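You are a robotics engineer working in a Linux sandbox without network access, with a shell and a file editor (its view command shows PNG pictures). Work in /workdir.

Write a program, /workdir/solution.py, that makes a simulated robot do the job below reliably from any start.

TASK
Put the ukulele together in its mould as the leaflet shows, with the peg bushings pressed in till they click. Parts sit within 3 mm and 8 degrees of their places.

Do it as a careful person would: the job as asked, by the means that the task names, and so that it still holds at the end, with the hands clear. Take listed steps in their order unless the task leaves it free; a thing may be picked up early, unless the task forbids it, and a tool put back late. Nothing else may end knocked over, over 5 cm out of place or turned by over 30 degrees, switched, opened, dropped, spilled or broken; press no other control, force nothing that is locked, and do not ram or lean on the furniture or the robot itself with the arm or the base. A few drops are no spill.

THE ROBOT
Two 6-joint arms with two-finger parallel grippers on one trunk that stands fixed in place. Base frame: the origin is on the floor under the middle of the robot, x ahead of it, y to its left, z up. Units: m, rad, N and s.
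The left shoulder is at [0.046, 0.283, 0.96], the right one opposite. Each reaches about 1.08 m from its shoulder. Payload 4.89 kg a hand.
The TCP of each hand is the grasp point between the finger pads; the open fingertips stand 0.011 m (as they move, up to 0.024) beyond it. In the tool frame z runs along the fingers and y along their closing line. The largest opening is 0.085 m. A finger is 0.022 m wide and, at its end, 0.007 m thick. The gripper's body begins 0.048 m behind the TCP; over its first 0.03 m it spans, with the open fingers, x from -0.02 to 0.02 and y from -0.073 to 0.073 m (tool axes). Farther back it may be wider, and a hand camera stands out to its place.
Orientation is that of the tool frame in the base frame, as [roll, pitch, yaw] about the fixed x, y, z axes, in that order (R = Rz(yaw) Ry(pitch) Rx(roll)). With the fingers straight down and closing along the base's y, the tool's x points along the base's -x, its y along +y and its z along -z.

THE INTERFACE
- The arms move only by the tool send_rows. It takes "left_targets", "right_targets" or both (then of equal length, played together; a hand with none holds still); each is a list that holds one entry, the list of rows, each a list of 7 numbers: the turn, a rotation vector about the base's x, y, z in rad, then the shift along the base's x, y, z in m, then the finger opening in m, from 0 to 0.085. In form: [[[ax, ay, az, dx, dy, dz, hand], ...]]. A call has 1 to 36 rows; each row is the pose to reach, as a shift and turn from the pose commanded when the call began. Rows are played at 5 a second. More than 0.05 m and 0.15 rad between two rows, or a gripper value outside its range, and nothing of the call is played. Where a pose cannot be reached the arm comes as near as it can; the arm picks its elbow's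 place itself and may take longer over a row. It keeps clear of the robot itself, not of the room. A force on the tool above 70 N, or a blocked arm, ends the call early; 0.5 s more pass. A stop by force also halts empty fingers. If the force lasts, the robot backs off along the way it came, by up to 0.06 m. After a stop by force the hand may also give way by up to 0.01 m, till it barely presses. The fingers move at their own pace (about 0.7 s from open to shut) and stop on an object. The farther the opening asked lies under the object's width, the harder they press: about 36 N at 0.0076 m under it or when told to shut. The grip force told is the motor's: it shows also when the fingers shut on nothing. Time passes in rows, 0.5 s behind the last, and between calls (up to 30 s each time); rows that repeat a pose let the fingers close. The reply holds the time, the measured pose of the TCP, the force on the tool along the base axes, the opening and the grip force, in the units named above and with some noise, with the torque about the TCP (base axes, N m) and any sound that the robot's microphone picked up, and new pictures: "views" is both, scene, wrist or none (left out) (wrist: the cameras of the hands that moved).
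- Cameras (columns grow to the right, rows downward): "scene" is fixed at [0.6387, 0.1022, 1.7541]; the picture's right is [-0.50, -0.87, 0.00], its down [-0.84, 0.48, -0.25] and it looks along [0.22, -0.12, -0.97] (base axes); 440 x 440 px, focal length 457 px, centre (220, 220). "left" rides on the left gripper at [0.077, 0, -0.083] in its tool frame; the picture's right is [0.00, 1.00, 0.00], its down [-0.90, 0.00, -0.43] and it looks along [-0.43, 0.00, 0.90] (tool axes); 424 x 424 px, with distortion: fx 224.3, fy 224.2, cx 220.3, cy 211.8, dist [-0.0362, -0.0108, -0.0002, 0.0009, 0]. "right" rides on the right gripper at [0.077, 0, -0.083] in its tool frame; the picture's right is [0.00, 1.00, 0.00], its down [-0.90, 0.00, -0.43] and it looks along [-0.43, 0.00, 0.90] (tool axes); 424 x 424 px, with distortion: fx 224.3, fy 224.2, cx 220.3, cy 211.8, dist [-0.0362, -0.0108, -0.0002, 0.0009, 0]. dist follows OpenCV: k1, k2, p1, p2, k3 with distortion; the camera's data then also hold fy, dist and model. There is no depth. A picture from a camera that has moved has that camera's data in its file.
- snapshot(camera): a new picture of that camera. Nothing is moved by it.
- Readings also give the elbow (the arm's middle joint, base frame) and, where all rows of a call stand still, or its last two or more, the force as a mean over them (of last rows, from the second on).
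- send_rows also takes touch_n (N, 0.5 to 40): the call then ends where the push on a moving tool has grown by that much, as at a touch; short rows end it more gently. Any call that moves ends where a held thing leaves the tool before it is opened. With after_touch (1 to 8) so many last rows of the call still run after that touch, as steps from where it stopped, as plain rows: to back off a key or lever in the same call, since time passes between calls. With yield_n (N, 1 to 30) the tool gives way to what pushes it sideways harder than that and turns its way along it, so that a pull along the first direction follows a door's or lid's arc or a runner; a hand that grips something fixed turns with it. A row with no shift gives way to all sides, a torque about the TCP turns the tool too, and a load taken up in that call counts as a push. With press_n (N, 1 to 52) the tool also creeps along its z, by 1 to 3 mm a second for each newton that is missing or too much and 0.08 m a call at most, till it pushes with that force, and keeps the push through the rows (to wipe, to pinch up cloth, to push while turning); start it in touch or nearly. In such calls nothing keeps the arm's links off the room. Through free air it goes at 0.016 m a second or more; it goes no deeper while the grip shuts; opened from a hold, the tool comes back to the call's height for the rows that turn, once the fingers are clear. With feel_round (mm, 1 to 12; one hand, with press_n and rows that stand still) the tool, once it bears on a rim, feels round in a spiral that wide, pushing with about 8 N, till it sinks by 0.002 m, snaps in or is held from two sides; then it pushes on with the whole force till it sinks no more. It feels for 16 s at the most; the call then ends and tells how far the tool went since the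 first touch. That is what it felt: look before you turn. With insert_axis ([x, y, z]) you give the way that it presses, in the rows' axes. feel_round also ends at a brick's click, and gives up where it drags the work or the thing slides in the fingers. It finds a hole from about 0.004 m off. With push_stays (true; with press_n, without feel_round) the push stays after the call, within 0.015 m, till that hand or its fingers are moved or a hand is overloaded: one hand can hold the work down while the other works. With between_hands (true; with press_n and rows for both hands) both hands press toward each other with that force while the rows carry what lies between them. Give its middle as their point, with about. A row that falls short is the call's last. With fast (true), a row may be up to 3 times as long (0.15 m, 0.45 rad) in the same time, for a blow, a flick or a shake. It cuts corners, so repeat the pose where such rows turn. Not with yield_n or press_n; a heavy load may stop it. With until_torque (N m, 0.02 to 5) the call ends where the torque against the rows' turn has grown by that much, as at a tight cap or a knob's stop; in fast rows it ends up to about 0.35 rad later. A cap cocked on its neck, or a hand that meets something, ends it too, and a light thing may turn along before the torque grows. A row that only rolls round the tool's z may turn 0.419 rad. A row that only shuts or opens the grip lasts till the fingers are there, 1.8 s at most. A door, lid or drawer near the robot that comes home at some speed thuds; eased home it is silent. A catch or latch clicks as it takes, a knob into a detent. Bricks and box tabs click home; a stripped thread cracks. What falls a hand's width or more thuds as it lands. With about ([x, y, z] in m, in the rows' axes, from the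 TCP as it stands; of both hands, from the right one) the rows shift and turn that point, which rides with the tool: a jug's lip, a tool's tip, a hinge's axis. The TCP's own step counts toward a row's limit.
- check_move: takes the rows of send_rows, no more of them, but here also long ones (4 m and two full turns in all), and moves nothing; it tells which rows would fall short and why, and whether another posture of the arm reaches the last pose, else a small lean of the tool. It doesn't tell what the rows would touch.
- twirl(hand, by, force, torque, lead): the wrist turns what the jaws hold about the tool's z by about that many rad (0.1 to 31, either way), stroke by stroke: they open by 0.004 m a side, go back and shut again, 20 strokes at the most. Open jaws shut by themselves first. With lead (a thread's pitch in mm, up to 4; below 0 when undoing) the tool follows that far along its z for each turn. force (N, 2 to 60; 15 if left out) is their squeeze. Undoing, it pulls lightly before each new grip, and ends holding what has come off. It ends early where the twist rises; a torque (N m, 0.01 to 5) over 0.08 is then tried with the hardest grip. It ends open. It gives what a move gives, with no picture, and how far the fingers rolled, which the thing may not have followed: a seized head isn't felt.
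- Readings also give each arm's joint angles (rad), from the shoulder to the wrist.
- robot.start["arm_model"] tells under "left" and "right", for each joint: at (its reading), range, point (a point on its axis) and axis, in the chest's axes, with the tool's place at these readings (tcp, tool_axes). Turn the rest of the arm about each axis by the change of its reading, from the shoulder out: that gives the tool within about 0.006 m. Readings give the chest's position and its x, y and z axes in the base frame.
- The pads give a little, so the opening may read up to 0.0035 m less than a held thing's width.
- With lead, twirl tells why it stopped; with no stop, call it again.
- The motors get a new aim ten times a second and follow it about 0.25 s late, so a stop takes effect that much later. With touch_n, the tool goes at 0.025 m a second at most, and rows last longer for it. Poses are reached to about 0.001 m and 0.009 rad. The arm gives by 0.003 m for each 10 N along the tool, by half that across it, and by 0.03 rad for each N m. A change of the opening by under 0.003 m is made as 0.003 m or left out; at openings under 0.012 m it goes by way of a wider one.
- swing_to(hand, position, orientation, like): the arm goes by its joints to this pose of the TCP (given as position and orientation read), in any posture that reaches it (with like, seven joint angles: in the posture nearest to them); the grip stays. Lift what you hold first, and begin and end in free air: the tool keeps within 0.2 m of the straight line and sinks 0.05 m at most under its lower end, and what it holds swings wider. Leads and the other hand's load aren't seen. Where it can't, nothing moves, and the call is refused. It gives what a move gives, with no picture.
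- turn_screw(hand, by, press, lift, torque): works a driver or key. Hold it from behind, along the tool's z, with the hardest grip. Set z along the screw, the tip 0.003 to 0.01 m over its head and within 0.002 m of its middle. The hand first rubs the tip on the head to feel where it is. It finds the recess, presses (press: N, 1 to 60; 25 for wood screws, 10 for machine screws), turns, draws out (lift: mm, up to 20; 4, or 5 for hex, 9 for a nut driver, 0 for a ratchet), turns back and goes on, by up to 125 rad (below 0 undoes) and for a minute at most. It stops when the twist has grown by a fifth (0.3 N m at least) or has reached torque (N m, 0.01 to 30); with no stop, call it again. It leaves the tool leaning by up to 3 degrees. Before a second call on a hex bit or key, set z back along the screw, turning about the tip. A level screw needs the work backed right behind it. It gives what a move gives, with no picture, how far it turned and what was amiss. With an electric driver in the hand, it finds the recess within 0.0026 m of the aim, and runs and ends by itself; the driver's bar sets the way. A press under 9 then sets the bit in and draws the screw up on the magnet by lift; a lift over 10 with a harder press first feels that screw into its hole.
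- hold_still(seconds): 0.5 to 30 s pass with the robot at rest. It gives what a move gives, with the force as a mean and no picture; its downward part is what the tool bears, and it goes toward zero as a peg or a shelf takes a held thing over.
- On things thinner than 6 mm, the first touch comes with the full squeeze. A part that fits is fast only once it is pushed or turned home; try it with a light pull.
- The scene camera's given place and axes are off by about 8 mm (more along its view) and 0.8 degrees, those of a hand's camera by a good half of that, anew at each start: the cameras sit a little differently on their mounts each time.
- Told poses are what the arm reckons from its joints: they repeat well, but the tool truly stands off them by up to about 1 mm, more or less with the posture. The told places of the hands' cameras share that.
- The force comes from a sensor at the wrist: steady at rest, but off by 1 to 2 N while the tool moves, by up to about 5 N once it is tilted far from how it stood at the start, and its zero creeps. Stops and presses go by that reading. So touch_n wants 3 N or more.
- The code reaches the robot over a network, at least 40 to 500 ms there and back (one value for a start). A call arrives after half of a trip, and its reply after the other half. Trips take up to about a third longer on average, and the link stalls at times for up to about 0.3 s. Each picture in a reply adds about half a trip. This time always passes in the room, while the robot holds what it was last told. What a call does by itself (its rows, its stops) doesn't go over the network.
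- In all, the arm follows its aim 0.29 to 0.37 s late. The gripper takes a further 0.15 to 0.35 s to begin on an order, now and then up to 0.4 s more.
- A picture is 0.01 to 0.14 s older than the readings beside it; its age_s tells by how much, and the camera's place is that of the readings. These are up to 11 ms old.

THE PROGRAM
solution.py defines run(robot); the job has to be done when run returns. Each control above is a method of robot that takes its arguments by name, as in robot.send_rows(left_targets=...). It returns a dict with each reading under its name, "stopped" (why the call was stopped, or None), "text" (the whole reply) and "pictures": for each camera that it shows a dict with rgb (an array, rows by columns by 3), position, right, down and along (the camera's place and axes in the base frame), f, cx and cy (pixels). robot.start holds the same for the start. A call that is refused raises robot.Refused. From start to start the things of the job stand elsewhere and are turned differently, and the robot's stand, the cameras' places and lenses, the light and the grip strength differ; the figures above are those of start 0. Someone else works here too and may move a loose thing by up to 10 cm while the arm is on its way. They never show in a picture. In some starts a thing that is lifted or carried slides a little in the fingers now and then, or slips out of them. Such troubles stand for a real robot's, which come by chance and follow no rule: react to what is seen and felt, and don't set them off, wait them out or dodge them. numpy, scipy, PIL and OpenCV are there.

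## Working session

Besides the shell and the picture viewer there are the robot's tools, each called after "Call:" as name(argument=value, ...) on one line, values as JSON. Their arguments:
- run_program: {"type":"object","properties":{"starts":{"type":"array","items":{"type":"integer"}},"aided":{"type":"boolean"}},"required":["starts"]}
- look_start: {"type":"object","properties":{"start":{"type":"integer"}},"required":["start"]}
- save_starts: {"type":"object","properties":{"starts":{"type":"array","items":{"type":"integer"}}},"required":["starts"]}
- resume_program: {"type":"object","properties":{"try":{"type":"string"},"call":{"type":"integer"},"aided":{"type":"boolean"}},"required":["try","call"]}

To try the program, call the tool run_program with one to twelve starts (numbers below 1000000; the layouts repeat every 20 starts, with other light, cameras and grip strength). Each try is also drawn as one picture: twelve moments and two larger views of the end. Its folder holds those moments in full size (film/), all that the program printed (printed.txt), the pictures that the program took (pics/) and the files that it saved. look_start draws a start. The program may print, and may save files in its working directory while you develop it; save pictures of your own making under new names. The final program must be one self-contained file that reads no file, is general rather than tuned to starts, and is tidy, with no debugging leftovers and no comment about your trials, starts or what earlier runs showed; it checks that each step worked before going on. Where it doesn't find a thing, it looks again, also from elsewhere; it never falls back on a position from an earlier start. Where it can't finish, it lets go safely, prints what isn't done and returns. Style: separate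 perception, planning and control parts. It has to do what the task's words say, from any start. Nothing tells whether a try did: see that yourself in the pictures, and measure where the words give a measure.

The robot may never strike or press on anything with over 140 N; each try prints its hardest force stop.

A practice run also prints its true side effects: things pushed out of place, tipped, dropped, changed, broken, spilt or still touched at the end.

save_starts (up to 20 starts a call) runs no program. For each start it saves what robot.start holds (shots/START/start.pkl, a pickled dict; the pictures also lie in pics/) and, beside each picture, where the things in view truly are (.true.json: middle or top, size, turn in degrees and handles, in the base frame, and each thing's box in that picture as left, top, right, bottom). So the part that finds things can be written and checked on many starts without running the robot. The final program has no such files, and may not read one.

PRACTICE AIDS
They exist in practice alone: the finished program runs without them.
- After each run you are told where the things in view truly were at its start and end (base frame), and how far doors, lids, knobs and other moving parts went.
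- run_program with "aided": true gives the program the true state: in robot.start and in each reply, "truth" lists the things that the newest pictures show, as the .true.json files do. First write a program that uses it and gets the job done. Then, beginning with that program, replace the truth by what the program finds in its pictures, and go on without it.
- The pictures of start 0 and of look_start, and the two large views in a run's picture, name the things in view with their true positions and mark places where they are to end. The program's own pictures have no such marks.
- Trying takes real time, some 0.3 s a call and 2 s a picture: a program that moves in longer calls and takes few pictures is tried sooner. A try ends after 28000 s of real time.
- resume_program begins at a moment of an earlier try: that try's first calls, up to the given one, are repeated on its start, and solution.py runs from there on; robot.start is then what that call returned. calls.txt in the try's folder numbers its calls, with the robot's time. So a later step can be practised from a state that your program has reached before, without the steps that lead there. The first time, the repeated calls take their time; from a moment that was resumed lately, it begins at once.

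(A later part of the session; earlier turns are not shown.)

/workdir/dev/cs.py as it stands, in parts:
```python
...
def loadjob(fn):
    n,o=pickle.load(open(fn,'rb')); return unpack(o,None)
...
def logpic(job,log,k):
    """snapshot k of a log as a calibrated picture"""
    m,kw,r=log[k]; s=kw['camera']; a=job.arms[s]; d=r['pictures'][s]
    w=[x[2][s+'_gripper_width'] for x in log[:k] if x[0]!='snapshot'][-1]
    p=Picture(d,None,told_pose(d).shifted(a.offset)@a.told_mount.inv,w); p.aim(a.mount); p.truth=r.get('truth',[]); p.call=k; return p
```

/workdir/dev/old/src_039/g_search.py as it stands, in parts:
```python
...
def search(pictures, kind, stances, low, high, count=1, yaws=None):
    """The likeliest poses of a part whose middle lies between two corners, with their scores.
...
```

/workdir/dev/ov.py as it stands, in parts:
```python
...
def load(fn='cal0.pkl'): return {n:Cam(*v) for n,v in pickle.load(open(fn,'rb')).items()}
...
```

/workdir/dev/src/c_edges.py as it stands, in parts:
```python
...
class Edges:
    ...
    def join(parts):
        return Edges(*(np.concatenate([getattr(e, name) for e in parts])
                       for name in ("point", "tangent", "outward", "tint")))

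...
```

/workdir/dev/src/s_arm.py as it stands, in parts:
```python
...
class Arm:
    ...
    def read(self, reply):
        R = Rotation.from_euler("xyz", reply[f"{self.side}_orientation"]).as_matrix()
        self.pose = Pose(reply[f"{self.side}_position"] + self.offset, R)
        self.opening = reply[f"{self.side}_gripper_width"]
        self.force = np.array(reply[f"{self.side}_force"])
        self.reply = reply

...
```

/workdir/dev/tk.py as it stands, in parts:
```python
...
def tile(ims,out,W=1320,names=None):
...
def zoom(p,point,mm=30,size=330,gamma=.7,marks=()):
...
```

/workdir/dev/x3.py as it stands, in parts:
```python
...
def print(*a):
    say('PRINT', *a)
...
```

```bash
cd /workdir/runs; awk '/STEP 3 /,/STEP 8/' 042_start174/trace.txt | cut -c1-200 | head -100; sed -n '/^class Step/,$p' ../dev/src/e_kit.py
```

```text
STEP 3 tuning peg call 197 t 576.1 cpu 109 MB 285
  plan left tuning peg [813.4 -71.7 769.9] yaw-90.0 up[0. 0. 1.] | A [0 0] w13 lean22 az-60 | A [0 0] w13 lean22 az-60 call 197
   relocate [-0.14  0.11  0.01 -0.13  0.    0.  ] m0.93 a0.93 n57
   feel 4 asked -18.0 went [  0.1   0.1 -17.9] False F [-1.5  1.1  1.1] w 0.022
   settle 0 [-0.14  0.08  0.01]
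   fingers 0.0 12.8 F [-1.1  1.1  1.4]
   measure_held [ 1.57 -0.13 -0.04  0.34 -7.46  0.03] m0.80 a0.81 n40
   sight moved [-0.52 -0.6   0.01] [ 0.19  0.15 -0.07] ('truth', [0.5, -0.2, -0.2], 1, 0)
   measure_host [-0.02 -0.58  0.11  0.17 -0.3   0.54] m1.00 a1.00 n107
   settle 1 [ 0.01 -0.27 -0.13 -0.03 -0.27 -0.13]
   feel 4 asked -14.1 went [ 0.2  0.  -1.2] True F [-1.5  1.   1.9] w 0.0128
   push (8.0, 8) went [ 0.2  0.1 -0.1] F [-2.7  0.8  7.5] 
   ! the left tool went since the first touch: [0.0001, 0.0001, -0.0005]
   round (1,) went [ 0.1  0.  -0.4] F [-1.6  2.3  9.2] dt 17.3
   push (8.0, 5) went [-0.3 -0.1  0. ] F [-1.4  1.9  7.4] 
   push (1, 9) went [-1.1 -0.7  0.4] F [-1.5  1.6  1.1] 
   lower False [ 1.03 -1.01 11.17]
   measure_held [ 0.68 -0.19 -0.    0.72  2.17  0.01] m0.73 a0.78 n41
   measure_held [  1.56  -0.19  -0.27   1.77 -49.66   0.08] m0.82 a0.95 n38
   measure_held [  1.01  -0.17  -0.47   2.65 -56.54   0.11] m0.82 a0.90 n38
   measure_held [ 0.15 -0.18  0.05 -1.35 16.47 -0.04] m0.84 a0.93 n44
   measure_held [  1.1   -0.19  -0.36   0.72 -12.3    0.04] m0.81 a0.86 n37
   measure_held [-0.31 -0.2  -0.19  1.61 -4.4   0.05] m0.82 a0.92 n38
   measure_held [ 0.96 -0.05  0.06  1.09  1.4  -0.  ] m0.62 a0.62 n39
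   sight moved [-0.44 -0.57 -2.52] [ 2.24  1.47 -0.03] ('truth', [0.2, -0.9, 2.1], 3, 3)
   measure_host [-0.3  -0.54 -0.05  0.12 -0.19  0.73] m1.00 a1.00 n100
   settle 3 [ 0.14  0.21 -0.19  0.21  0.21 -0.14]
   feel 4 asked -14.1 went [-0.5  0.2 -4.1] True F [-2.1  1.   2. ] w 0.0128
   push (8.0, 8) went [0. 0. 0.] F [-4.8  2.5  8.4] 
   ! the left tool went since the first touch: [-0.003, 0.0013, -0.0041]
   round (2,) went [-3.2  1.3 -4.1] F [4.8 0.1 8.2] dt 17.2
   push (8.0, 5) went [-0.2  0.5 -0.3] F [6.  2.1 7.3] 
   push (1, 9) went [-0.1 -0.5  1. ] F [5.8 1.  1.8] 
   lower True [-1.43 -3.1   4.95]
   fingers 18.4 18.4 F [-1.6  0.6  1.4]
   measure_host [ 0.02 -0.43  0.07  0.02 -0.18  1.52] m1.00 a1.00 n83
   measure_seated [ 0.67  1.63 -0.02  0.31  0.22  0.  ] m0.47 a0.56 n57
STEP 4 tuning peg call 226 t 672.2 cpu 111 MB 301
  plan left tuning peg [813.3  12.1 770.1] yaw-90.0 up[0. 0. 1.] | A [0 0] w13 lean26 az-30 | A [0 0] w13 lean26 az-30 call 226
   relocate [0.01 0.83 0.2  0.01 0.09 0.  ] m0.86 a0.88 n57
   feel 4 asked -17.8 went [  0.9   0.7 -17.4] False F [-1.9  0.3  2.3] w 0.0224
   settle 1 [0.28 0.06 0.12]
   fingers 0.0 12.8 F [-2.5  1.4  1.1]
   measure_held [ 1.26  0.11  0.01 -0.89 -9.84 -0.03] m0.89 a0.93 n35
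   sight moved [-0.33 -1.25 -0.13] [ 0.12  0.31 -0.11] ('truth', [-1.3, 0.3, -0.6], 0, 0)
   measure_host [-0.23  0.61 -0.08 -0.18 -0.15  2.23] m0.97 a0.96 n98
   settle 0 [-0.05  0.18  0.33 -0.06  0.18  0.3 ]
   feel 4 asked -14.1 went [ 0.1  0.5 -1.9] True F [-1.9  1.7  2. ] w 0.0128
   push (8.0, 8) went [-0.2  0.2 -0.3] F [-3.8  2.   7.8] 
   ! the left tool went since the first touch: [-0.0008, 0.0, -0.0105] stopped in row 2 (left hand): it sank and bears again, or is held from two sides; the commanded pose is now the measured one
   round (1,) went [ -1.    0.1 -10.5] F [-1.1  1.5  2.7] dt 3.0
   push (8.0, 5) went [ 0.   0.1 -0.1] F [-1.9  0.6  7. ] 
   push (1, 9) went [ 0.2 -0.3  1.9] F [-2.1  0.8  1.5] 
   lower True [-1.   -0.78  2.02]
   fingers 18.8 18.8 F [-2.1  0.7  1.6]
   measure_host [ 0.11  0.47 -0.21 -0.09 -0.21  1.25] m0.96 a0.95 n81
   measure_seated [ 0.31 -0.16  0.23 -0.82  0.27  0.  ] m0.98 a1.00 n57
STEP 5 tuning peg call 244 t 716.0 cpu 112 MB 304
  plan left tuning peg [813.2  54.2 769.9] yaw-90.0 up[0. 0. 1.] | A [0 0] w13 lean26 az-30 | A [0 0] w13 lean26 az-30 call 244
   relocate [ 0.2   0.97  0.14 -0.03  0.06  0.  ] m0.86 a0.89 n57
   feel 4 asked -17.8 went [  0.8   0.4 -17.4] False F [-1.3  0.6  1.4] w 0.0216
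   settle 2 [ 0.06 -0.26  0.18]
   fingers 0.0 12.8 F [-1.7  2.   1.8]
   measure_held [  1.39   0.18  -0.01  -2.89 -10.27   0.05] m0.95 a0.94 n37
   sight moved [-0.82 -1.27 -0.32] [ 0.21  0.3  -0.13] ('truth', [-0.7, 0.1, -0.1], 1, 1)
   measure_host [-0.24  0.2  -0.3   0.18 -0.13  1.23] m0.94 a0.92 n49
   settle 5 [-0.34  0.08  0.17 -0.22  0.08  0.1 ]
   feel 4 asked -14.1 went [ 0.2  0.4 -1.7] True F [-0.8  1.9  1.7] w 0.0128
   push (8.0, 8) went [ 0.   0.2 -0.3] F [-4.1  3.1  7.9] 
   ! the left tool went since the first touch: [-0.0006, 0.0003, -0.0105] stopped in row 2 (left hand): it sank and bears again, or is held from two sides; the commanded pose is now the measured one
   round (1,) went [ -0.7   0.7 -10.6] F [-1.8  0.6  2.7] dt 2.9
   push (8.0, 5) went [-0.1  0.  -0.1] F [-2.5  0.3  8.2] 
   push (1, 9) went [0.  0.  2.2] F [-1.7  0.2  1.2] 
   lower True [-0.98  0.05  2.29]
   fingers 18.8 18.8 F [-1.6  0.   1.4]
   measure_host [-0.01  0.32 -0.22  0.13 -0.17  0.27] m0.91 a0.88 n33
   measure_seated [ 0.34  0.39  0.26 -0.82  0.2   0.  ] m1.00 a1.00 n56
STEP 6 tuning peg call 267 t 764.9 cpu 113 MB 314
  plan left tuning peg [813.3 -29.8 770. ] yaw-90.0 up[0. 0. 1.] | A [0 0] w13 lean26 az-30 | A [0 0] w13 lean26 az-30 call 267
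   relocate [ 0.32  1.    0.18 -0.05  0.06  0.  ] m0.91 a0.93 n57
   feel 4 asked -18.0 went [  0.    0.2 -17.7] False F [-1.4  0.7  1.3] w 0.0216
   settle 1 [-0.05  0.33  0.49]
   fingers 0.0 12.8 F [-0.9  1.9  1.4]
   measure_held [ 1.77  0.17 -0.02 -0.62 -9.35  0.04] m0.83 a0.87 n36
   sight moved [-0.92 -0.98 -0.25] [ 0.03  0.28 -0.14] ('truth', [-1.2, 0.2, -0.4], 1, 1)
   measure_host [-0.16  0.34 -0.19 -0.14 -0.07  1.41] m0.94 a0.94 n54
   settle 0 [-0.07 -0.1   0.54 -0.08 -0.1   0.52]
   feel 4 asked -14.1 went [ 0.3  0.6 -2.2] True F [-1.4  1.2  3. ] w 0.0128
   push (8.0, 8) went [ 0.   0.1 -0.2] F [-4.2  2.3  7.6] 
   ! the left tool went since the first touch: [-0.0009, 0.0004, -0.0108] stopped in row 2 (left hand): it sank and bears again, or is held from two sides; the commanded pose is now the measured one
   round (1,) went [ -1.1   0.5 -10.8] F [-1.8  1.4  2.5] dt 4.9
   push (8.0, 5) went [ 0.   0.  -0.1] F [-3.   1.5  7.8] 
   push (1, 9) went [ 0.1 -0.1  0.9] F [-1.8  1.1  1. ] 
   lower True [-1.15 -0.22  0.75]
   fingers 18.8 18.8 F [-1.7  1.2  1.3]
   measure_host [ 0.12  0.56 -0.29 -0.15 -0.13  1.56] m0.89 a0.89 n37
   measure_seated [ 0.45  0.38  0.19 -1.03  0.38  0.  ] m1.00 a1.00 n56
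STEP 7 neck call 285 t 809.7 cpu 114 MB 314
  plan left neck [885.4 193.6 767.3] yaw-89.9 up[ 0. -0.  1.] | A [-100    0] w40 lean42 az-90 | A [-100    0] w40 lean42 az-90 call 285
   relocate [-0.19 -0.81  1.   -0.66  1.33  1.04] m0.85 a0.92 n436
class Step:
    """One part's way into its host. All heights are in millimetres.

    The part meets its host at 'entry' above its seat, where its 'keys' have to be within
    'play' of their places. It may be let go as 'early' above its seat; with a 'drop' it is let
    go at least that high, and falls home. Once seated, it hides up to 'sunk'.
    A 'lead_in' lists the (x, z) by which it passes its seat on the way down, and 'nudge' is the force (N)
    that helps it over a rim. It is sighted from its 'views': a step back, and steps along the host's x and y.
    """
    kind: Kind
    host: Kind
    place: tuple
    entry: float
    keys: list
    play: float = 0.25
    early: float = 0.0
    drop: float = 0.0
    sunk: float = 0.0
    lead_in: tuple = ()
    views: tuple = ((22, 0, 0),)
    nudge: float = 8.0
    landmarks: Shape | None = None

    @property
    def seat(self):
        return Pose(np.array(self.place) * MM)


def leaflet():
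    """The steps in the order of the leaflet."""
    steps = [Step(kind, MOULD, (x, 0, RIM - 11.7), 11.7, [(0, -y), (0, y)], play=0.4, early=1, sunk=11)
             for kind, (x, y) in zip(BRACES, NOTCHES)]
    steps += [Step(SOUNDBOARD, MOULD, (0, 0, RIM), 9.7, [(10, 0), (220, 0)], play=0.45, early=3.5)]
    steps += [Step(PEG, MOULD, (x, y, NEST - 10.1), 10.1, [(-7, 0), (7, 0)], early=4.5, sunk=10.1)
              for x, y in PEG_PLACES]
    steps += [Step(NECK, MOULD, (0, 0, RIM + 2.5 - NECK_TOP), NECK_TOP, [(6, 0)], play=0.4,
                   lead_in=((-1.6, 42), (-0.4, 29)), nudge=0, landmarks=draw_base_board())]
    steps += [Step(BUSHING, NECK, (x, y, HEAD_TOP - 6.8), 19.6, [(0, 0)], play=0.3, early=9, drop=9, sunk=6.8)
              for x, y in PEG_PLACES]
    steps += [Step(FRETBOARD, NECK, (-75.33, 0, NECK_TOP), 4.7, [(-95, 0), (61, 0)], play=0.3,
                   views=((130, 0, -36), (22, 0, -36)), landmarks=draw_neck_top()),
              Step(BRIDGE, SOUNDBOARD, (158.75, 0, 2.5), 4.5, [(0, -30), (0, 30)]),
              Step(NUT, NECK, (-192.7, 0, NECK_TOP), 5, [(0, -15), (0, 15)], early=1.5, sunk=3,
                   views=((42, 0, 0),)),
              Step(SADDLE, BRIDGE, (-6, 0, BRIDGE_TOP - 5), 5, [(0, -24), (0, 24)], early=0.5, sunk=5,
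                   views=((60, 0, 0),))]
    steps += [Step(PIN, BRIDGE, (5.55, y, BRIDGE_TOP - 22.3), 22.3, [(0, 0)], early=16, drop=8, sunk=22.3,
                   views=((15, 26, 0),))
              for y in PIN_ROW]
    return steps
```

```bash
cd /workdir/dev; cat > st.py <<'E'
import re,glob,sys,collections
names='brace brace board peg peg peg peg neck bush bush bush bush fret bridge nut saddle pin pin pin pin'.split()
S=collections.defaultdict(list); L=collections.defaultdict(list)
for d in sorted(glob.glob(f'/workdir/runs/{sys.argv[1]}')):
    k=None; how=''
    for l in open(d+'/trace.txt'):
        if l.startswith('STEP'): k=int(l.split()[1])
        if l.startswith('   settle'): how=''
        if l.startswith('   push (8'): how=how or 'p'
        if l.startswith('   round'): how='R'
        if l.startswith('   measure_seated'): S[names[k]].append((float(re.search(r' a(\S+)',l)[1]),d[-3:]+':%d'%k))
        m=re.match(r'   (lower|rock) (\w+) \[(.*)\]',l)
        if m: L[names[k]].append((d[-3:],k,how,m[2]=='True',[round(float(x),1) for x in m[3].split()]))
for n in S:
    print('==',n,'seated:',' '.join('%.2f(%s)'%x if x[0]<.8 else '' for x in sorted(S[n])).strip(),'n',len(S[n]))
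    print('   ',collections.Counter((x[2],x[3]) for x in L[n]))
    print('    odd:',[x for x in L[n] if not x[3] or max(map(abs,x[4][:2]))>1.6][:14])
    z=sorted(x[4][2] for x in L[n] if x[3]); print('    z',z[0],z[len(z)//2],z[-4:])
E
python st.py '042*'
```

```text
== brace seated: 0.79(163:0) n 23
    Counter({('', True): 23, ('', False): 1})
    odd: [('161', 1, '', True, [0.1, 1.7, -1.7]), ('163', 1, '', False, [0.4, 0.6, 3.6]), ('163', 1, '', True, [-0.3, -2.3, -3.9])]
    z -3.9 -1.0 [-0.7, -0.7, -0.5, -0.4]
== board seated:  n 12
    Counter({('', True): 11, ('p', True): 1})
    odd: []
    z -0.9 -0.3 [0.6, 2.1, 3.0, 5.0]
== peg seated: 0.56(174:3) 0.77(161:6) n 48
    Counter({('', True): 31, ('p', True): 12, ('R', True): 5, ('R', False): 4})
    odd: [('171', 3, 'R', False, [-0.5, 0.4, 10.1]), ('171', 3, 'R', False, [-0.7, 1.0, 9.1]), ('171', 3, 'R', True, [1.4, 3.5, 1.1]), ('174', 3, 'R', False, [1.0, -1.0, 11.2]), ('174', 3, 'R', True, [-1.4, -3.1, 5.0]), ('179', 3, 'R', False, [0.7, -0.6, 10.4])]
    z -0.7 -0.1 [2.0, 2.3, 5.0, 5.3]
== neck seated:  n 11
    Counter({('', False): 25, ('', True): 11})
    odd: [('161', 7, '', False, [0.4, -0.4, 13.4]), ('166', 7, '', False, [-1.4, -0.2, 21.9]), ('166', 7, '', False, [-1.4, -0.1, 31.1]), ('166', 7, '', False, [-2.1, -0.6, 17.3]), ('166', 7, '', False, [-0.7, -0.7, 9.6]), ('172', 7, '', False, [-1.5, 0.4, 37.3]), ('172', 7, '', False, [-0.7, -0.4, 12.9]), ('172', 7, '', False, [-2.2, -0.5, 31.7]), ('172', 7, '', False, [-2.6, 0.9, 34.2]), ('174', 7, '', False, [-2.5, -0.0, 44.6]), ('174', 7, '', False, [-1.9, -0.0, 45.2]), ('174', 7, '', False, [-2.2, 0.0, 45.1]), ('174', 7, '', False, [-1.3, 0.6, 45.0]), ('174', 7, '', False, [-1.8, 0.2, 31.9])]
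    z -1.1 -0.5 [-0.2, -0.1, -0.1, 0.1]
== bush seated:  n 40
    Counter({('', True): 41, ('R', False): 7, ('p', True): 1})
    odd: [('161', 8, 'R', False, [0.6, -0.4, 19.4]), ('166', 8, 'R', False, [1.0, -0.1, 19.1]), ('166', 8, 'R', False, [-1.2, -0.1, 18.8]), ('168', 10, 'R', False, [0.3, -0.3, 19.4]), ('172', 8, 'R', False, [-1.1, 0.5, 19.3]), ('172', 8, 'R', False, [-1.0, -1.8, 16.9]), ('172', 8, 'R', False, [3.0, 1.3, 19.6])]
    z 8.0 9.1 [9.3, 9.4, 9.5, 13.3]
== fret seated:  n 10
    Counter({('', True): 7, ('R', True): 2, ('R', False): 1, ('p', True): 1})
    odd: [('166', 12, 'R', False, [0.0, -1.5, 1.9])]
    z -0.5 -0.0 [0.1, 0.2, 0.2, 0.3]
== bridge seated:  n 10
    Counter({('', True): 7, ('R', True): 3})
    odd: []
    z -0.8 -0.0 [0.1, 0.1, 0.2, 0.4]
== nut seated: 0.75(166:14) n 9
    Counter({('', True): 4, ('p', True): 3, ('R', False): 2, ('R', True): 2})
    odd: [('161', 14, 'R', False, [-1.4, 0.5, 3.4]), ('161', 14, 'R', True, [0.6, -2.1, -1.8]), ('173', 14, 'R', False, [-0.4, 0.7, 3.8]), ('173', 14, 'R', True, [3.3, -1.6, -1.2])]
    z -1.8 0.0 [0.1, 0.1, 1.1, 2.1]
== saddle seated: 0.75(173:15) n 9
    Counter({('R', False): 6, ('', True): 4, ('p', True): 3, ('R', True): 3})
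    odd: [('161', 15, 'R', False, [-0.3, -0.7, 2.9]), ('166', 15, 'R', False, [1.2, -0.6, 2.5]), ('168', 15, 'R', False, [1.1, -1.3, 2.7]), ('173', 15, 'R', False, [0.2, 0.7, 2.5]), ('173', 15, 'R', False, [-3.1, -0.4, 3.7]), ('173', 15, 'R', False, [-0.9, 1.5, 3.4])]
    z -0.4 0.7 [1.2, 1.3, 1.8, 1.9]
== pin seated: 0.54(173:16) 0.55(173:19) 0.56(161:16) 0.56(173:17) 0.60(172:17) 0.62(166:16) 0.62(168:16) 0.63(179:19) 0.65(173:18) 0.67(178:16) 0.68(171:16) 0.68(171:17) 0.68(171:18) 0.69(179:18) 0.72(166:18) 0.72(171:19) 0.73(168:17) 0.75(161:18) 0.75(168:18) 0.75(172:19) 0.76(179:17) 0.77(166:17) 0.78(168:19) 0.79(166:19) 0.79(172:18) 0.79(178:18) 0.79(178:19) 0.79(179:16) n 36
    Counter({('', True): 22, ('R', True): 7, ('p', True): 7, ('R', False): 4})
    odd: [('178', 16, 'R', False, [-1.3, -0.1, 22.4]), ('178', 19, 'R', False, [-0.2, -0.4, 22.1]), ('179', 17, 'R', False, [-0.5, 0.3, 22.4]), ('179', 17, 'R', True, [0.5, -2.1, 6.7]), ('179', 18, 'R', False, [-0.4, -0.7, 22.5]), ('179', 18, 'R', True, [-0.3, -2.3, 6.9])]
    z 1.0 8.4 [9.6, 9.8, 9.9, 10.2]
```

```bash
cd /workdir/runs; for s in 166 172 164 168 178; do echo == $s; awk '/STEP 7/,/STEP 8/' 042_start$s/trace.txt | grep -E "feel|lower|sight|PRINT|found|plan|settle|fingers 0" | cut -c1-150; done
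```

```text
== 166
  plan left neck [885.9 194.7 768.1] yaw-90.0 up[ 0. -0.  1.] | A [-100    0] w40 lean42 az-90 | A [-100    0] w40 lean42 az-90 call 256
   feel 4 asked -0.0 went [0.  0.  0.1] False F [ 0.7  0.7 -1.1] w 0.0549
   fingers 0.0 40.800000000000004 F [ 0.8  1.1 -1. ]
   sight moved [ 0.56  0.44 -0.32] [-0.23 -0.09  0.35] ('truth', [-1.5, -0.9, -0.3], 1, 0)
   settle 2 [-0.24 -0.15  0.11]
   feel 3 asked -12.6 went [  0.2  -0.2 -12.1] False F [ 0.1  1.7 -1.9] w 0.0408
   feel 3 asked -13.0 went [ -0.1  -0.6 -13.3] False F [ 0.8  1.9 -2. ] w 0.0408
   feel 4 asked -30.5 went [ 0.   0.5 -6.9] True F [ 0.1  2.8 -2.1] w 0.0408
   lower False [-1.4  -0.23 21.95]
   sight moved [ 1.02 -0.86 -0.63] [-1.25  0.01 -0.02] ('truth', [-1.8, -1.2, -0.4], 2, 1)
   settle 1 [ 0.2  -0.39  0.08]
   feel 3 asked -12.6 went [  0.3   0.  -12. ] False F [-0.6  1.3 -2.4] w 0.0408
   feel 3 asked -13.0 went [ -0.6   0.1 -11.3] True F [ 0.7  2.3 -2.6] w 0.0408
   lower False [-1.43 -0.13 31.14]
   sight moved [ 1.27 -1.25 -1.11] [-1.51 -0.19 -0.18] ('truth', [-1.5, -0.1, -0.2], 2, 1)
   settle 0 [0.05 0.32 0.37]
   feel 3 asked -12.6 went [ -0.2   0.  -12.8] False F [ 0.4  0.9 -2.3] w 0.0408
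   feel 3 asked -13.0 went [ -0.2  -0.9 -13.4] False F [ 0.4  1.1 -1.9] w 0.0408
   feel 4 asked -30.5 went [  0.1   0.8 -10.9] True F [-0.1  3.1 -1.9] w 0.0408
   lower False [-2.13 -0.58 17.32]
   sight moved [ 1.11 -1.31 -1.67] [-1.92 -0.09 -0.1 ] ('truth', [-1.0, -0.3, -0.7], 2, 2)
   settle 1 [ 0.06 -0.25  0.48]
   feel 3 asked -12.6 went [ -0.4  -0.4 -12.6] False F [ 0.5  1.  -2. ] w 0.0408
   feel 3 asked -13.0 went [  0.   -0.6 -13. ] False F [ 0.8  0.7 -2.2] w 0.0408
   feel 4 asked -30.5 went [  0.    0.2 -19.6] True F [-0.7  2.1 -1.9] w 0.0408
   lower False [-0.74 -0.66  9.6 ]
PRINT neck: the neck does not go in
   feel 2.5 asked -22.0 went [  0.1  -0.1 -19.5] True F [ 0.7  1.4 -0.4] w 0.0408
   found 1.04 neck [886.9 194.5 768.2] yaw-90.2 up[0. 0. 1.] False TRUTH [([886.0, 194.0, 768.0], -90.0, 0)] around [886.34 194.26 767.71] cpu 11 call
  plan left neck [886.9 194.5 768.2] yaw-90.2 up[0. 0. 1.] | A [-100    0] w40 lean42 az-90 | A [-100    0] w40 lean42 az-90 call 300
   feel 4 asked 0.0 went [0.  0.  0.2] False F [ 1.1  1.8 -0.9] w 0.054
   fingers 0.0 40.800000000000004 F [ 1.   0.7 -0.9]
   sight moved [ 0.14 -0.02  0.09] [-0.13 -0.09  0.57] ('truth', [-1.2, -0.5, -0.3], 2, 0)
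   settle 0 [-0.05 -0.05 -0.18]
   feel 3 asked -12.6 went [  0.4  -0.3 -12.4] False F [ 0.9  1.2 -2.1] w 0.0408
   feel 3 asked -13.0 went [  0.   -0.4 -13.4] False F [ 0.4  1.8 -2. ] w 0.0408
   feel 4 asked -30.5 went [ -0.5  -1.  -28.5] False F [ 0.5 -0.1  1.5] w 0.0408
   lower True [ 0.16 -0.1   0.14]
== 172
  plan left neck [885.3 195.5 767.1] yaw-89.9 up[ 0. -0.  1.] | A [-115    0] w39 lean38 az-90 | A [-115    0] w39 lean38 az-90 call 186
   feel 4 asked -0.0 went [0. 0. 0.] False F [ 0.9 -0.3  1.1] w 0.0535
   fingers 0.0 40.5 F [ 0.7 -0.1  0.9]
   sight moved [ 0.84 -0.3  -0.5 ] [-0.31  0.15 -0.18] ('truth', [-0.5, -1.3, 1.3], 0, 0)
   settle 0 [-0.27  0.13 -0.33]
   feel 3 asked -12.6 went [  0.3  -0.3 -12.4] False F [0.2 0.  0.3] w 0.0405
   feel 3 asked -13.0 went [ 0.1  0.1 -4.6] True F [ 1.5 -0.2 -0.1] w 0.0405
   lower False [-1.53  0.38 37.28]
   sight moved [ 0.61 -4.05 -4.83] [-6.72 -0.2   0.05] ('truth', [-0.7, 0.4, 1.8], 7, 7)
   settle 0 [-0.26 -0.26 -0.22]
   feel 3 asked -12.6 went [ -0.4   0.1 -12.8] False F [ 0.6 -0.3  0.4] w 0.0405
   feel 3 asked -13.0 went [  0.2  -1.2 -12.6] False F [ 0.8 -0.3  0.1] w 0.0405
   feel 4 asked -30.5 went [  0.4   0.4 -15.9] True F [-0.2  1.1 -0.2] w 0.0405
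   lower False [-0.7  -0.42 12.94]
   sight moved [ 0.81 -0.3  -1.64] [-2.4  -0.05  0.03] ('truth', [-0.4, -0.6, 1.5], 3, 3)
   settle 1 [-0.3   0.01 -1.21]
   feel 3 asked -12.6 went [ -0.1   0.2 -11.1] False F [ 0.6 -0.1  0. ] w 0.0405
   feel 3 asked -13.0 went [  0.2   0.2 -10.2] True F [ 0.9  1.4 -0.2] w 0.0405
   lower False [-2.2  -0.46 31.74]
   sight moved [ 0.54 -0.79 -1.74] [-2.39 -0.14 -0.11] ('truth', [-0.2, -1.4, 1.2], 3, 2)
   settle 2 [ 0.23 -0.23 -0.48]
   feel 3 asked -12.6 went [  0.8  -0.4 -11.8] False F [0.4 0.3 0.6] w 0.0405
   feel 3 asked -13.0 went [ 0.   1.3 -7.5] True F [0.8 3.3 0.1] w 0.0405
   lower False [-2.6   0.91 34.22]
PRINT neck: the neck does not go in
   feel 2.5 asked -22.8 went [  0.    0.2 -19.8] True F [1.7 0.1 0.9] w 0.0405
   found 1.04 neck [887.  196.  767.2] yaw-89.7 up[0. 0. 1.] False TRUTH [([887.0, 194.0, 768.0], -90.0, 0)] around [886.98 194.95 767.16] cpu 14 call
  plan left neck [887.  196.  767.2] yaw-89.7 up[0. 0. 1.] | A [-115    0] w39 lean38 az-89 | A [-115    0] w39 lean38 az-90 call 227
   feel 4 asked -0.0 went [0.  0.  0.1] False F [ 1.  -0.4  1.4] w 0.0545
   fingers 0.0 40.5 F [ 1.2 -0.3  1.5]
   sight moved [ 0.72 -0.18 -0.46] [-0.2   0.1   0.17] ('truth', [-0.7, -1.4, 1.7], 0, 0)
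   settle 2 [0.41 0.13 0.01]
   feel 3 asked -12.6 went [ -0.2  -0.3 -12.4] False F [0.6 0.1 0. ] w 0.0405
   feel 3 asked -13.0 went [ -0.3  -0.9 -12.8] False F [ 1.3 -0.1  0. ] w 0.0405
   feel 4 asked -30.5 went [  0.    0.1 -29.6] False F [ 0.7 -0.2  3.3] w 0.04
   lower True [-0.75 -0.49 -0.46]
== 164
  plan left neck [885.2 194.3 767.7] yaw-89.8 up[0. 0. 1.] | A [-115    0] w39 lean38 az-90 | A [-115    0] w39 lean38 az-90 call 268
   feel 4 asked -0.0 went [-0.1  0.   0.1] False F [ 1.   0.1 -1.8] w 0.0536
   fingers 0.0 40.300000000000004 F [ 0.7  0.4 -1.2]
   sight moved [0.5  0.11 0.27] [ 0.02  0.33 -0.25] ('truth', [-0.3, 0.0, 0.2], 0, 0)
   settle 0 [0.1  0.18 0.67]
   feel 3 asked -12.6 went [  0.   -0.5 -13.2] False F [ 0.4  0.1 -2.7] w 0.0403
   feel 3 asked -13.0 went [ -0.4  -0.7 -12.5] False F [ 1.1  0.1 -2.5] w 0.0403
   feel 4 asked -30.5 went [  0.2  -0.4 -29.7] False F [ 1.2 -0.4  0.4] w 0.0403
   lower True [-0.18 -0.1  -0.14]
== 168
  plan left neck [885.  195.  767.9] yaw-89.8 up[ 0. -0.  1.] | A [-115    0] w39 lean38 az-90 | A [-115    0] w39 lean38 az-90 call 264
   feel 4 asked -0.0 went [ 0.   0.  -0.1] False F [-0.4 -0.4  0.6] w 0.0536
   fingers 0.0 40.4 F [-0.2  0.3  0.2]
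   sight moved [ 0.52 -0.55 -0.01] [-0.03 -0.06  0.05] ('truth', [-0.7, -0.4, 0.3], 0, 0)
   settle 0 [ 0.35  0.01 -0.6 ]
   feel 3 asked -12.6 went [ -0.3  -0.1 -11.8] False F [-0.5  0.2 -0.7] w 0.0404
   feel 3 asked -13.0 went [  0.3  -1.2 -13.3] False F [-0.4  0.2 -0.3] w 0.0404
   feel 4 asked -30.5 went [ -0.4   0.1 -29.2] True F [-0.5  0.   1.5] w 0.0404
   lower True [-0.29 -0.08 -0.05]
== 178
  plan left neck [885.8 195.3 768.2] yaw-90.1 up[-0.  0.  1.] | A [-100    0] w40 lean42 az-90 | A [-100    0] w40 lean42 az-90 call 235
   feel 4 asked 0.0 went [0.  0.  0.2] False F [ 0.1 -0.4  0.2] w 0.0548
   fingers 0.0 40.800000000000004 F [ 0.3 -0.5  0.3]
   sight moved [ 0.19 -0.52  0.24] [-0.08  0.15  0.28] ('truth', [-0.8, -0.9, 0.1], 0, 0)
   settle 3 [-0.27  0.23 -0.83]
   feel 3 asked -12.6 went [  0.   -0.3 -12. ] False F [ 0.  -0.4 -1.4] w 0.0408
   feel 3 asked -13.0 went [  0.3  -1.2 -12.9] False F [-0.3 -0.5 -0.8] w 0.0408
   feel 4 asked -30.5 went [ -0.3  -0.2 -29.6] False F [ 0.1 -0.8  1.6] w 0.0408
   lower True [-0.32 -0.27 -1.05]
```

```bash
cd /workdir/runs; awk '/STEP 13/,/STEP 15/' 042_start171/trace.txt | grep -v "measure_host" | cut -c1-200
```

```text
STEP 13 bridge call 477 t 1178.3 cpu 190 MB 355
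  plan right bridge [678.9  44.3 744.6] yaw20.8 up[ 0. -0.  1.] | A [0 0] w24 lean26 az111 | A [0 0] w24 lean26 az0 call 477
   relocate [-0.67  0.22  0.2  -0.04 -0.03  2.72] m0.95 a1.00 n165
   feel 4 asked -11.5 went [  0.3   0.1 -11.1] False F [1.3 1.4 1.3] w 0.0327
   fingers 0.0 24.0 F [1.5 1.  1.3]
   measure_held [-0.61 -0.04 -0.   -0.09 -1.03  1.26] m0.22 a0.28 n131
   measure_held [  0.11  -0.15   1.76  -0.27 -48.37   2.91] m0.25 a0.28 n130
   measure_held [-1.19  0.1  -0.19 -0.92 13.49 -2.21] m0.27 a0.32 n134
   measure_held [-0.66 -0.14 -0.18 -0.51 21.39 -1.93] m0.23 a0.31 n134
   measure_held [-0.49 -0.36  0.42  0.22 -5.34  1.98] m0.30 a0.33 n133
   measure_held [-0.38 -0.33 -0.23  0.25  4.22  1.59] m0.28 a0.26 n132
   measure_held [-0.13 -0.16 -0.28 -0.78 12.38 -1.15] m0.22 a0.24 n134
   sight moved [1.07 0.4  0.34] [-0.22 -0.06 -0.  ] ('truth', [-0.7, -1.0, 22.6], 91, 0)
PRINT bridge: the bridge is not in the fingers
   ! stopped in row 11 (right hand): the held thing left the tool; the commanded pose is now the measured one
PRINT bridge: the part slipped out of the fingers
   fingers 12.0 12.0 F [ 0.  -0.7  0.1]
   found 0.80 bridge [ 898.3 -151.2  810.8] yaw-108.5 up[-0.  0. -1.] True TRUTH [([899.0, -152.0, 811.0], -109.0, 0)] around [ 873.2  -131.73  817.81] cpu 10 call 495
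   found 0.82 bridge [ 898.2 -151.2  810.8] yaw71.4 up[ 0.  0. -1.] True TRUTH [([899.0, -152.0, 811.0], -109.0, 0)] around [ 873.2  -131.73  817.81] cpu 28 call 495
  detour bridge [ 898.2 -151.2  810.8] yaw71.4 up[ 0.  0. -1.] ('right', 'B 9.0 w70 lean45 az71', 'A 9.0 w70 lean45 az90', 'bridge [704.6 265.8 752.1] yaw-90.0 up[1. 0. 0.]') cpu 27
   relocate [-0.01 -0.12  0.38  0.1   1.36  0.12] m0.83 a0.63 n240
   feel 4 asked -10.3 went [  0.2   0.1 -10. ] False F [1.4 1.4 0.2] w 0.0792
   fingers 0.0 69.9 F [1.5 1.4 0.8]
   feel 2.5 asked -9.0 went [ 0.2  0.2 -5.9] True F [1.9 1.6 1.5] w 0.0699
   fingers 75.9 76.5 F [1.6 0.8 0.4]
   found 0.86 bridge [704.7 271.  752.4] yaw-268.6 up[-1. -0. -0.] True TRUTH [([705.0, 271.0, 752.0], 91.0, 90)] around [704.63 265.77 752.26] cpu 6 call 515
   found 0.88 bridge [704.7 271.  752.4] yaw-88.6 up[-1.  0.  0.] True TRUTH [([705.0, 271.0, 752.0], 91.0, 90)] around [704.63 265.77 752.26] cpu 15 call 515
  detour bridge [704.7 271.  752.4] yaw-88.6 up[-1.  0.  0.] ('left', 'A 5.0 w70 lean50 az91', 'B 5.0 w70 lean40 az0', 'bridge [704.6 265.8 744.4] yaw0.0 up[0. 0. 1.]') cpu 1
   relocate [-0.    1.42  0.73  0.01  0.79  0.16] m0.95 a0.89 n220
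   feel 4 asked -11.1 went [ -0.2   0.1 -11.2] False F [-0.9 -1.5  1.7] w 0.0792
   fingers 0.0 69.9 F [-0.8 -1.2  1.6]
   feel 2.5 asked -9.7 went [ 0.7 -0.2 -6. ] True F [-0.1 -0.9  0.4] w 0.0699
   fingers 75.9 75.89999999999999 F [-0.2 -0.7  0.1]
   found 1.07 bridge [704.9 264.8 744.3] yaw-179.8 up[-0. -0.  1.] False TRUTH [([705.0, 265.0, 744.0], -180.0, 0)] around [705.05 265.18 745.42] cpu 5 call 533
  plan right bridge [704.9 264.8 744.3] yaw-179.8 up[-0. -0.  1.] | A [0 0] w70 lean30 az0 | A [0 0] w70 lean30 az90 call 533
   relocate [-0.3  -0.61  0.11  0.   -0.03  1.15] m0.94 a0.96 n165
   feel 4 asked -9.6 went [-0.2  0.  -9.8] False F [0.3 0.2 1.2] w 0.0792
   fingers 0.0 69.9 F [0.5 0.1 1.1]
   measure_held [ 0.7  -0.07 -0.37 -2.06 -3.47  4.15] m0.92 a0.94 n143
   sight moved [ 0.19 -0.05  0.07] [-0.28 -0.01  0.27] ('truth', [0.5, -0.7, 0.1], 0, 0)
   settle 0 [ 0.05  0.06 -0.84  0.05  0.19 -0.52]
   feel 4 asked -8.5 went [ 0.1 -0.2 -6.9] False F [1.6 1.1 3.1] w 0.0699
   lower True [ 0.08  0.11 -0.58]
   fingers 75.9 75.89999999999999 F [1.3 1.4 0.7]
   measure_seated [-0.37 -0.09 -0.29 -0.53  0.01 -1.62] m0.93 a0.94 n165
STEP 14 nut call 548 t 1434.1 cpu 288 MB 401
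  plan left nut [ 777.  -114.7  756. ] yaw0.1 up[-0.  0.  1.] | A [0 0] w4 lean26 az-90 | A [0 0] w4 lean26 az-0 call 548
   relocate [ 0.09 -0.54  0.1   0.02  0.   -3.45] m1.00 a1.00 n42
   feel 4 asked -10.3 went [ 0.5 -0.1 -9.9] False F [ 0.7 -0.5  0.3] w 0.0135
   settle 0 [0.01 0.29 0.57]
   fingers 0.0 5.1000000000000005 F [ 3.3 -0.8  0.7]
   measure_held [ 0.69 -0.    0.02 -0.   -0.27 -0.  ] m1.00 a0.00 n2
   measure_held [ 0.68 -0.    0.15 -0.   -1.58  0.  ] m1.00 a0.00 n2
   measure_held [ 0.38 -0.    0.06  0.   -0.75 -0.  ] m1.00 a0.00 n2
   measure_held [ 0.91 -0.    0.19  0.   -2.48 -0.  ] m1.00 a0.00 n2
   measure_held [ 0.5   0.    0.03  0.   -1.48 -0.  ] m0.33 a0.33 n3
   measure_held [ 0.74  0.    0.07  0.   -1.71 -0.  ] m0.33 a0.33 n3
   measure_held [-0.58 -0.   -0.06 -0.    1.41  0.  ] m0.33 a0.33 n3
   sight moved [-0.06 -1.14 -0.12] [-0.16 -0.03 -0.08] ('truth', [-1.2, -0.2, -0.3], 2, 0)
PRINT nut: the nut is not in the fingers
   feel 2.5 asked -12.2 went [ 0.2  0.2 -5.9] True F [ 1.1 -0.6  0.8] w 0.0048
   fingers 12.0 12.0 F [ 0.9 -0.8  0.3]
   found 0.91 nut [ 777.6 -114.5  757.9] yaw0.1 up[-0.51  0.01  0.86] True TRUTH [([779.0, -115.0, 756.0], 0.0, 69)] around [ 776.98 -115.39  759.42] cpu 6 call 570
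  detour nut [ 777.6 -114.5  757.9] yaw0.1 up[-0.51  0.01  0.86] ('left', 'B -6.0 w35 lean1 az130', 'A -6.0 w35 lean30 az-90', 'nut [704.6 265.8 744.9] yaw-90.0 up[0. 0. 1.]') cpu 0
   relocate [ 0.61 -0.6  -0.4   0.01 -0.15 -4.39] m0.78 a0.74 n88
   feel 4 asked -11.4 went [  0.2   0.1 -10.9] False F [0.2 0.  0.4] w 0.0447
   fingers 0.0 36.0 F [ 0.  -0.1  0.7]
   feel 2.5 asked -9.0 went [ 0.3  0.2 -6.2] True F [ 1.2 -0.3  0.9] w 0.036
   fingers 42.0 42.0 F [ 0.9 -0.2  0.2]
   found 0.99 nut [704.1 262.9 742.5] yaw-269.7 up[-1. -0.  0.] True TRUTH [([705.0, 263.0, 742.0], 90.0, 90)] around [705.06 265.92 744.76] cpu 3 call 590
  detour nut [704.1 262.9 742.5] yaw-269.7 up[-1. -0.  0.] ('left', 'A 0.0 w35 lean0 az84', 'B 0.0 w35 lean0 az0', 'nut [736.5 318.6 754.5] yaw-180.0 up[-1.  0.  0.]') cpu 6
   relocate [ 0.1  -0.24  0.04 -0.12  0.01  2.47] m0.68 a0.25 n152
   feel 4 asked -2.4 went [ 0.  -0.3 -2.2] False F [ 0.5 -1.2  0.5] w 0.0453
   fingers 0.0 36.0 F [ 0.6 -1.3  0.7]
   feel 2.5 asked -9.0 went [ 0.3 -0.2 -5.7] True F [ 0.5 -0.8  1.4] w 0.036
   fingers 42.0 42.0 F [ 0.6 -0.5  1. ]
   found 0.96 nut [735.2 317.9 754.3] yaw-0.1 up[-1.  0. -0.] True TRUTH [([736.0, 318.0, 754.0], 90.0, 90)] around [736.64 318.87 754.7 ] cpu 3 call 608
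  detour nut [735.2 317.9 754.3] yaw-0.1 up[-1.  0. -0.] ('left', 'A 0.0 w35 lean0 az166', 'B 0.0 w35 lean0 az-180', 'nut [736.6 171.6 754.5] yaw-180.0 up[-1.  0.  0.]') cpu 10
   relocate [  0.56   0.42   0.41   0.14   0.02 -10.69] m0.66 a0.68 n152
   feel 4 asked 0.0 went [0.  0.1 0.2] False F [ 0.7 -0.9  1.1] w 0.0453
   fingers 0.0 36.0 F [ 0.6 -0.5  1.3]
   feel 2.5 asked -9.0 went [-0.2  0.1 -6.3] True F [ 0.8 -0.7  1.6] w 0.036
   fingers 42.0 42.0 F [ 1.1 -0.9  1.3]
   found 0.92 nut [735.5 170.6 754.4] yaw-0.0 up[-1.   -0.03 -0.06] True TRUTH [([736.0, 171.0, 754.0], 90.0, 90)] around [736.77 171.79 754.52] cpu 5 call 626
  detour nut [735.5 170.6 754.4] yaw-0.0 up[-1.   -0.03 -0.06] ('left', 'B 0.0 w35 lean4 az-150', 'B 0.0 w35 lean0 az0', 'nut [736.5 318.6 754.5] yaw-180.0 up[-1.  0.  0.]') cpu 10
   relocate [ 0.1  -0.08 -0.95 -0.   -0.02 10.9 ] m0.89 a0.93 n152
   feel 4 asked -0.0 went [0.  0.  0.1] False F [ 1.1 -0.7  1.1] w 0.0453
   fingers 0.0 36.0 F [ 1.  -0.7  1.3]
   feel 2.5 asked -9.0 went [ 0.  -0.3 -7.1] True F [ 1.1 -0.6  2. ] w 0.036
   fingers 42.0 41.7 F [ 1.  -0.6  1.2]
   found 0.91 nut [734.9 317.9 755.5] yaw-0.2 up[-0.64  0.    0.77] True TRUTH [([736.0, 318.0, 754.0], 90.0, 90)] around [736.9  318.53 753.73] cpu 3 call 644
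  detour nut [734.9 317.9 755.5] yaw-0.2 up[-0.64  0.    0.77] ('left', 'A 0.0 w35 lean30 az180', 'B 0.0 w35 lean10 az-90', 'nut [704.6 265.8 744.9] yaw-90.0 up[0. 0. 1.]') cpu 0
   relocate [ 0.11  0.35 -0.22  0.01 -0.23 -2.49] m0.90 a0.70 n94
   feel 4 asked -0.3 went [ 0.  -0.1  0.1] False F [ 1.3 -1.5  2. ] w 0.0453
   fingers 0.0 36.0 F [ 0.9 -1.7  2.1]
   feel 2.5 asked -9.0 went [ 0.3  0.1 -6.3] True F [ 1.2 -0.7  1.9] w 0.036
   fingers 42.0 41.7 F [ 1.1 -0.5  1.1]
   found 0.93 nut [704.2 264.3 742.8] yaw89.7 up[-1.  0. -0.] True TRUTH [([705.0, 264.0, 742.0], 90.0, 90)] around [704.88 266.03 744.75] cpu 3 call 662
  detour nut [704.2 264.3 742.8] yaw89.7 up[-1.  0. -0.] ('left', 'B 0.0 w35 lean0 az-137', 'B 0.0 w35 lean0 az0', 'nut [736.5 318.6 754.5] yaw-180.0 up[-1.  0.  0.]') cpu 8
   relocate [-0.46 -0.01 -0.92 -0.09 -0.05  1.13] m0.68 a0.56 n152
   feel 4 asked -4.1 went [ 0.1 -0.1 -4.4] False F [ 0.9 -0.7  1.1] w 0.0453
   fingers 0.0 36.0 F [ 1.3 -0.8  2.3]
   feel 2.5 asked -9.0 went [-0.2  0.1 -6.7] True F [ 1.2 -1.1  1.3] w 0.036
   fingers 42.0 42.0 F [ 1.  -1.2  1.1]
   found 0.92 nut [735.  317.6 754. ] yaw-0.2 up[-1. -0. -0.] True TRUTH [([736.0, 318.0, 754.0], 90.0, 90)] around [736.73 318.76 753.77] cpu 3 call 680
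  detour nut [735.  317.6 754. ] yaw-0.2 up[-1. -0. -0.] ('left', 'A 0.0 w35 lean0 az-151', 'B 0.0 w35 lean0 az-180', 'nut [736.6 171.6 754.5] yaw-180.0 up[-1.  0.  0.]') cpu 11
   relocate [ 0.3   0.56  0.79  0.12  0.01 -7.24] m0.68 a0.86 n152
   feel 4 asked -6.5 went [ 0.1 -0.2 -6.5] False F [ 1.  -1.1  1.6] w 0.0453
   fingers 0.0 36.0 F [ 1.4 -1.4  1.8]
   ! stopped in row 8 (left hand): the held thing left the tool; the commanded pose is now the measured one
PRINT nut: the part slipped out of the fingers
  SLIP nut after 2.4 s [-15.5 -27.7   6.7] call 688
   fingers 12.0 12.0 F [ 0.6 -0.7  0.6]
   found 0.88 nut [726.3 295.4 743.1] yaw-21.3 up[-1.   -0.01 -0.1 ] True TRUTH [([727.0, 295.0, 742.0], -112.0, 90)] around [720.15 291.34 761.54] cpu 3 call 696
  detour nut [726.3 295.4 743.1] yaw-21.3 up[-1.   -0.01 -0.1 ] ('left', 'B 8.0 w9 lean4 az-111', 'B 8.0 w9 lean7 az-144', 'nut [704.6 265.8 742.5] yaw-111.2 up[-1. -0.  0.]') cpu 11
   relocate [ 0.71  0.2   0.14  0.07  0.13 -6.89] m0.58 a0.76 n129
   feel 4 asked -10.0 went [ -0.4   0.8 -10. ] False F [ 1.6 -1.2  1.4] w 0.0159
   fingers 0.0 8.7 F [ 1.3 -1.1  1.5]
   ! stopped in row 4 (left hand): the held thing left the tool; the commanded pose is now the measured one
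PRINT nut: the part slipped out of the fingers
  SLIP nut after 9.7 s [-17.8 -15.7   5.6] call 706
   fingers 12.0 12.0 F [ 1.3 -1.2  1. ]
   found 0.92 nut [706.9 266.3 742.3] yaw-7.7 up[-1.  0. -0.] True TRUTH [([708.0, 266.0, 742.0], 172.0, 90)] around [705.43 267.5  748.91] cpu 2 call 714
  detour nut [706.9 266.3 742.3] yaw-7.7 up[-1.  0. -0.] ('left', 'A -8.0 w35 lean10 az-8', 'A -8.0 w35 lean10 az-180', 'nut [736.5 318.6 754.5] yaw-180.0 up[-1.  0.  0.]') cpu 6
   relocate [ 0.2  -0.05 -0.08 -0.04  0.25 -0.11] m0.94 a1.00 n152
   feel 4 asked -3.4 went [ 0.1  0.2 -3. ] False F [ 0.8 -1.1  0.8] w 0.0447
   fingers 0.0 36.0 F [ 0.7 -1.   1.1]
   feel 2.5 asked -9.0 went [ 0.5 -0.2 -6.1] True F [ 0.3 -1.4  2.4] w 0.036
   fingers 42.0 42.0 F [ 0.5 -1.2  1.4]
   found 0.95 nut [734.8 317.7 754. ] yaw0.1 up[-1. -0. -0.] True TRUTH [([735.0, 318.0, 754.0], 90.0, 90)] around [736.5  318.56 754.39] cpu 4 call 731
  detour nut [734.8 317.7 754. ] yaw0.1 up[-1. -0. -0.] ('left', 'A 0.0 w35 lean0 az-171', 'B 0.0 w35 lean0 az-180', 'nut [736.6 171.6 754.5] yaw-180.0 up[-1.  0.  0.]') cpu 12
   relocate [  0.43   0.14   0.81   0.15   0.03 -10.17] m0.58 a0.49 n152
   feel 4 asked -6.5 went [ 0.  -0.1 -6.2] False F [ 0.9 -0.9  1.3] w 0.0453
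   fingers 0.0 36.0 F [ 0.8 -1.2  1.7]
   feel 2.5 asked -9.0 went [-0.1 -0.1 -5.8] True F [ 0.9 -1.1  2.3] w 0.036
   fingers 42.0 42.0 F [ 1.  -1.   1.3]
   found 0.94 nut [735.7 170.7 754.1] yaw0.2 up[-1.  0. -0.] True TRUTH [([736.0, 171.0, 754.0], -90.0, 90)] around [736.94 171.57 754.72] cpu 4 call 749
  detour nut [735.7 170.7 754.1] yaw0.2 up[-1.  0. -0.] ('left', 'B -6.0 w35 lean30 az-180', 'A -6.0 w35 lean60 az-90', 'nut [704.6 265.8 744.9] yaw-90.0 up[0. 0. 1.]') cpu 0
   relocate [-0.12  0.24  0.43 -0.01 -0.12 -1.55] m0.92 a0.93 n149
   feel 4 asked -4.4 went [ 0.2  0.  -3.7] False F [ 1.  -1.9  2.2] w 0.0453
   fingers 0.0 36.0 F [ 0.9 -1.8  2.6]
   feel 2.5 asked -9.0 went [ 0.1  0.1 -7.1] True F [ 2.2 -0.3  0.6] w 0.036
   fingers 42.0 41.7 F [ 2.1 -0.1  0.2]
   found 0.97 nut [703.7 265.6 744.8] yaw89.9 up[0. 0. 1.] False TRUTH [([704.0, 265.0, 744.0], -90.0, 180)] around [704.42 265.98 743.84] cpu 3 call 768
  plan left nut [703.7 265.6 744.8] yaw89.9 up[0. 0. 1.] | A [0 0] w4 lean26 az180 | A [0 0] w4 lean26 az-0 call 768
   relocate [ 0.5  -0.22  0.11 -0.01  0.15  3.1 ] m1.00 a1.00 n42
   feel 4 asked -10.4 went [ -0.4  -0.2 -11.1] False F [ 0.9 -1.2  1.7] w 0.0132
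   settle 0 [ 0.02 -0.03 -0.14]
   fingers 0.0 4.8 F [ 1.  -1.   1.7]
   measure_held [ 0.61  0.    0.    0.   -0.28 -0.  ] m0.50 a0.00 n2
   measure_held [ 1.2   0.    0.08  0.   -3.54 -0.  ] m0.50 a0.00 n2
   measure_held [ 1.44  0.    0.15  0.   -3.51 -0.  ] m0.50 a0.00 n2
   measure_held [ 0.85  0.    0.09  0.   -2.06 -0.  ] m0.50 a0.00 n2
   measure_held [ 0.8   0.    0.06  0.   -2.35 -0.  ] m0.50 a0.00 n2
   measure_held [ 1.05  0.    0.11  0.   -2.53 -0.  ] m0.50 a0.00 n2
   measure_held [ 1.01  0.    0.07  0.   -2.96 -0.  ] m0.50 a0.00 n2
   sight moved [-0.32 -1.01 -0.13] [-0.1   0.02 -0.12] ('truth', [-0.9, 0.3, -0.5], 180, 0)
PRINT nut: the nut is not in the fingers
   feel 2.5 asked -9.1 went [-0.2 -0.4 -5.6] True F [ 1.1 -1.5  2.6] w 0.0048
   fingers 12.0 12.0 F [ 0.8 -1.3  1.9]
   found 0.94 nut [703.9 265.1 744.6] yaw89.9 up[ 0. -0.  1.] False TRUTH [([704.0, 265.0, 744.0], -90.0, 180)] around [704.27 265.64 746.02] cpu 3 call 787
PRINT TROUBLE 14 the nut could not be put in
STEP 15 saddle call 787 t 2157.8 cpu 420 MB 608
```

```bash
cd /workdir/dev; cat > d8.py <<'E'
exec(open('/workdir/dev/cs.py').read())
d='/workdir/runs/042_start171'; job=loadjob(d+'/state13.pkl'); st,log=pickle.load(open(d+'/log.pkl','rb'))
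ims=[];names=[]
for k,e in enumerate(log):
    if e[0]=='snapshot' and (477<k<490 or 548<k<800):
        p=logpic(job,log,k)
        for t in p.truth:
            if t['name']==('bridge' if k<500 else 'string nut'):
                c=np.array(t['centre']); dist=np.linalg.norm(c-p.camera.p)
                if dist<.15 and len(ims)<24: ims.append(zoom(p,c,60 if k<500 else 24,216,gamma=1.0)); names.append(f"{k} y{t['yaw']:.0f} t{t['tilt']}")
tile(ims,'a',W=1300,names=names)
E
python d8.py; grep -h -A1 "fingers 0.0 [2-5]\." ../runs/042_*/trace.txt | grep measure_held | sed 's/.*\] //' | tr '\n' ';'
```

```text
m0.67 a0.67 n3;m0.58 a0.78 n48;m1.00 a1.00 n3;m0.92 a0.95 n50;m0.98 a1.00 n48;m0.63 a0.74 n38;m0.57 a0.57 n7;m0.91 a0.94 n43;m1.00 a0.00 n2;m0.50 a0.00 n2;m0.78 a0.89 n41;m1.00 a1.00 n8;m0.68 a0.89 n44;m0.62 a0.75 n8;m0.48 a0.88 n46;m0.40 a0.40 n5;m0.83 a0.97 n42;m1.00 a1.00 n4;m1.00 a1.00 n6;m0.76 a0.96 n45;
```

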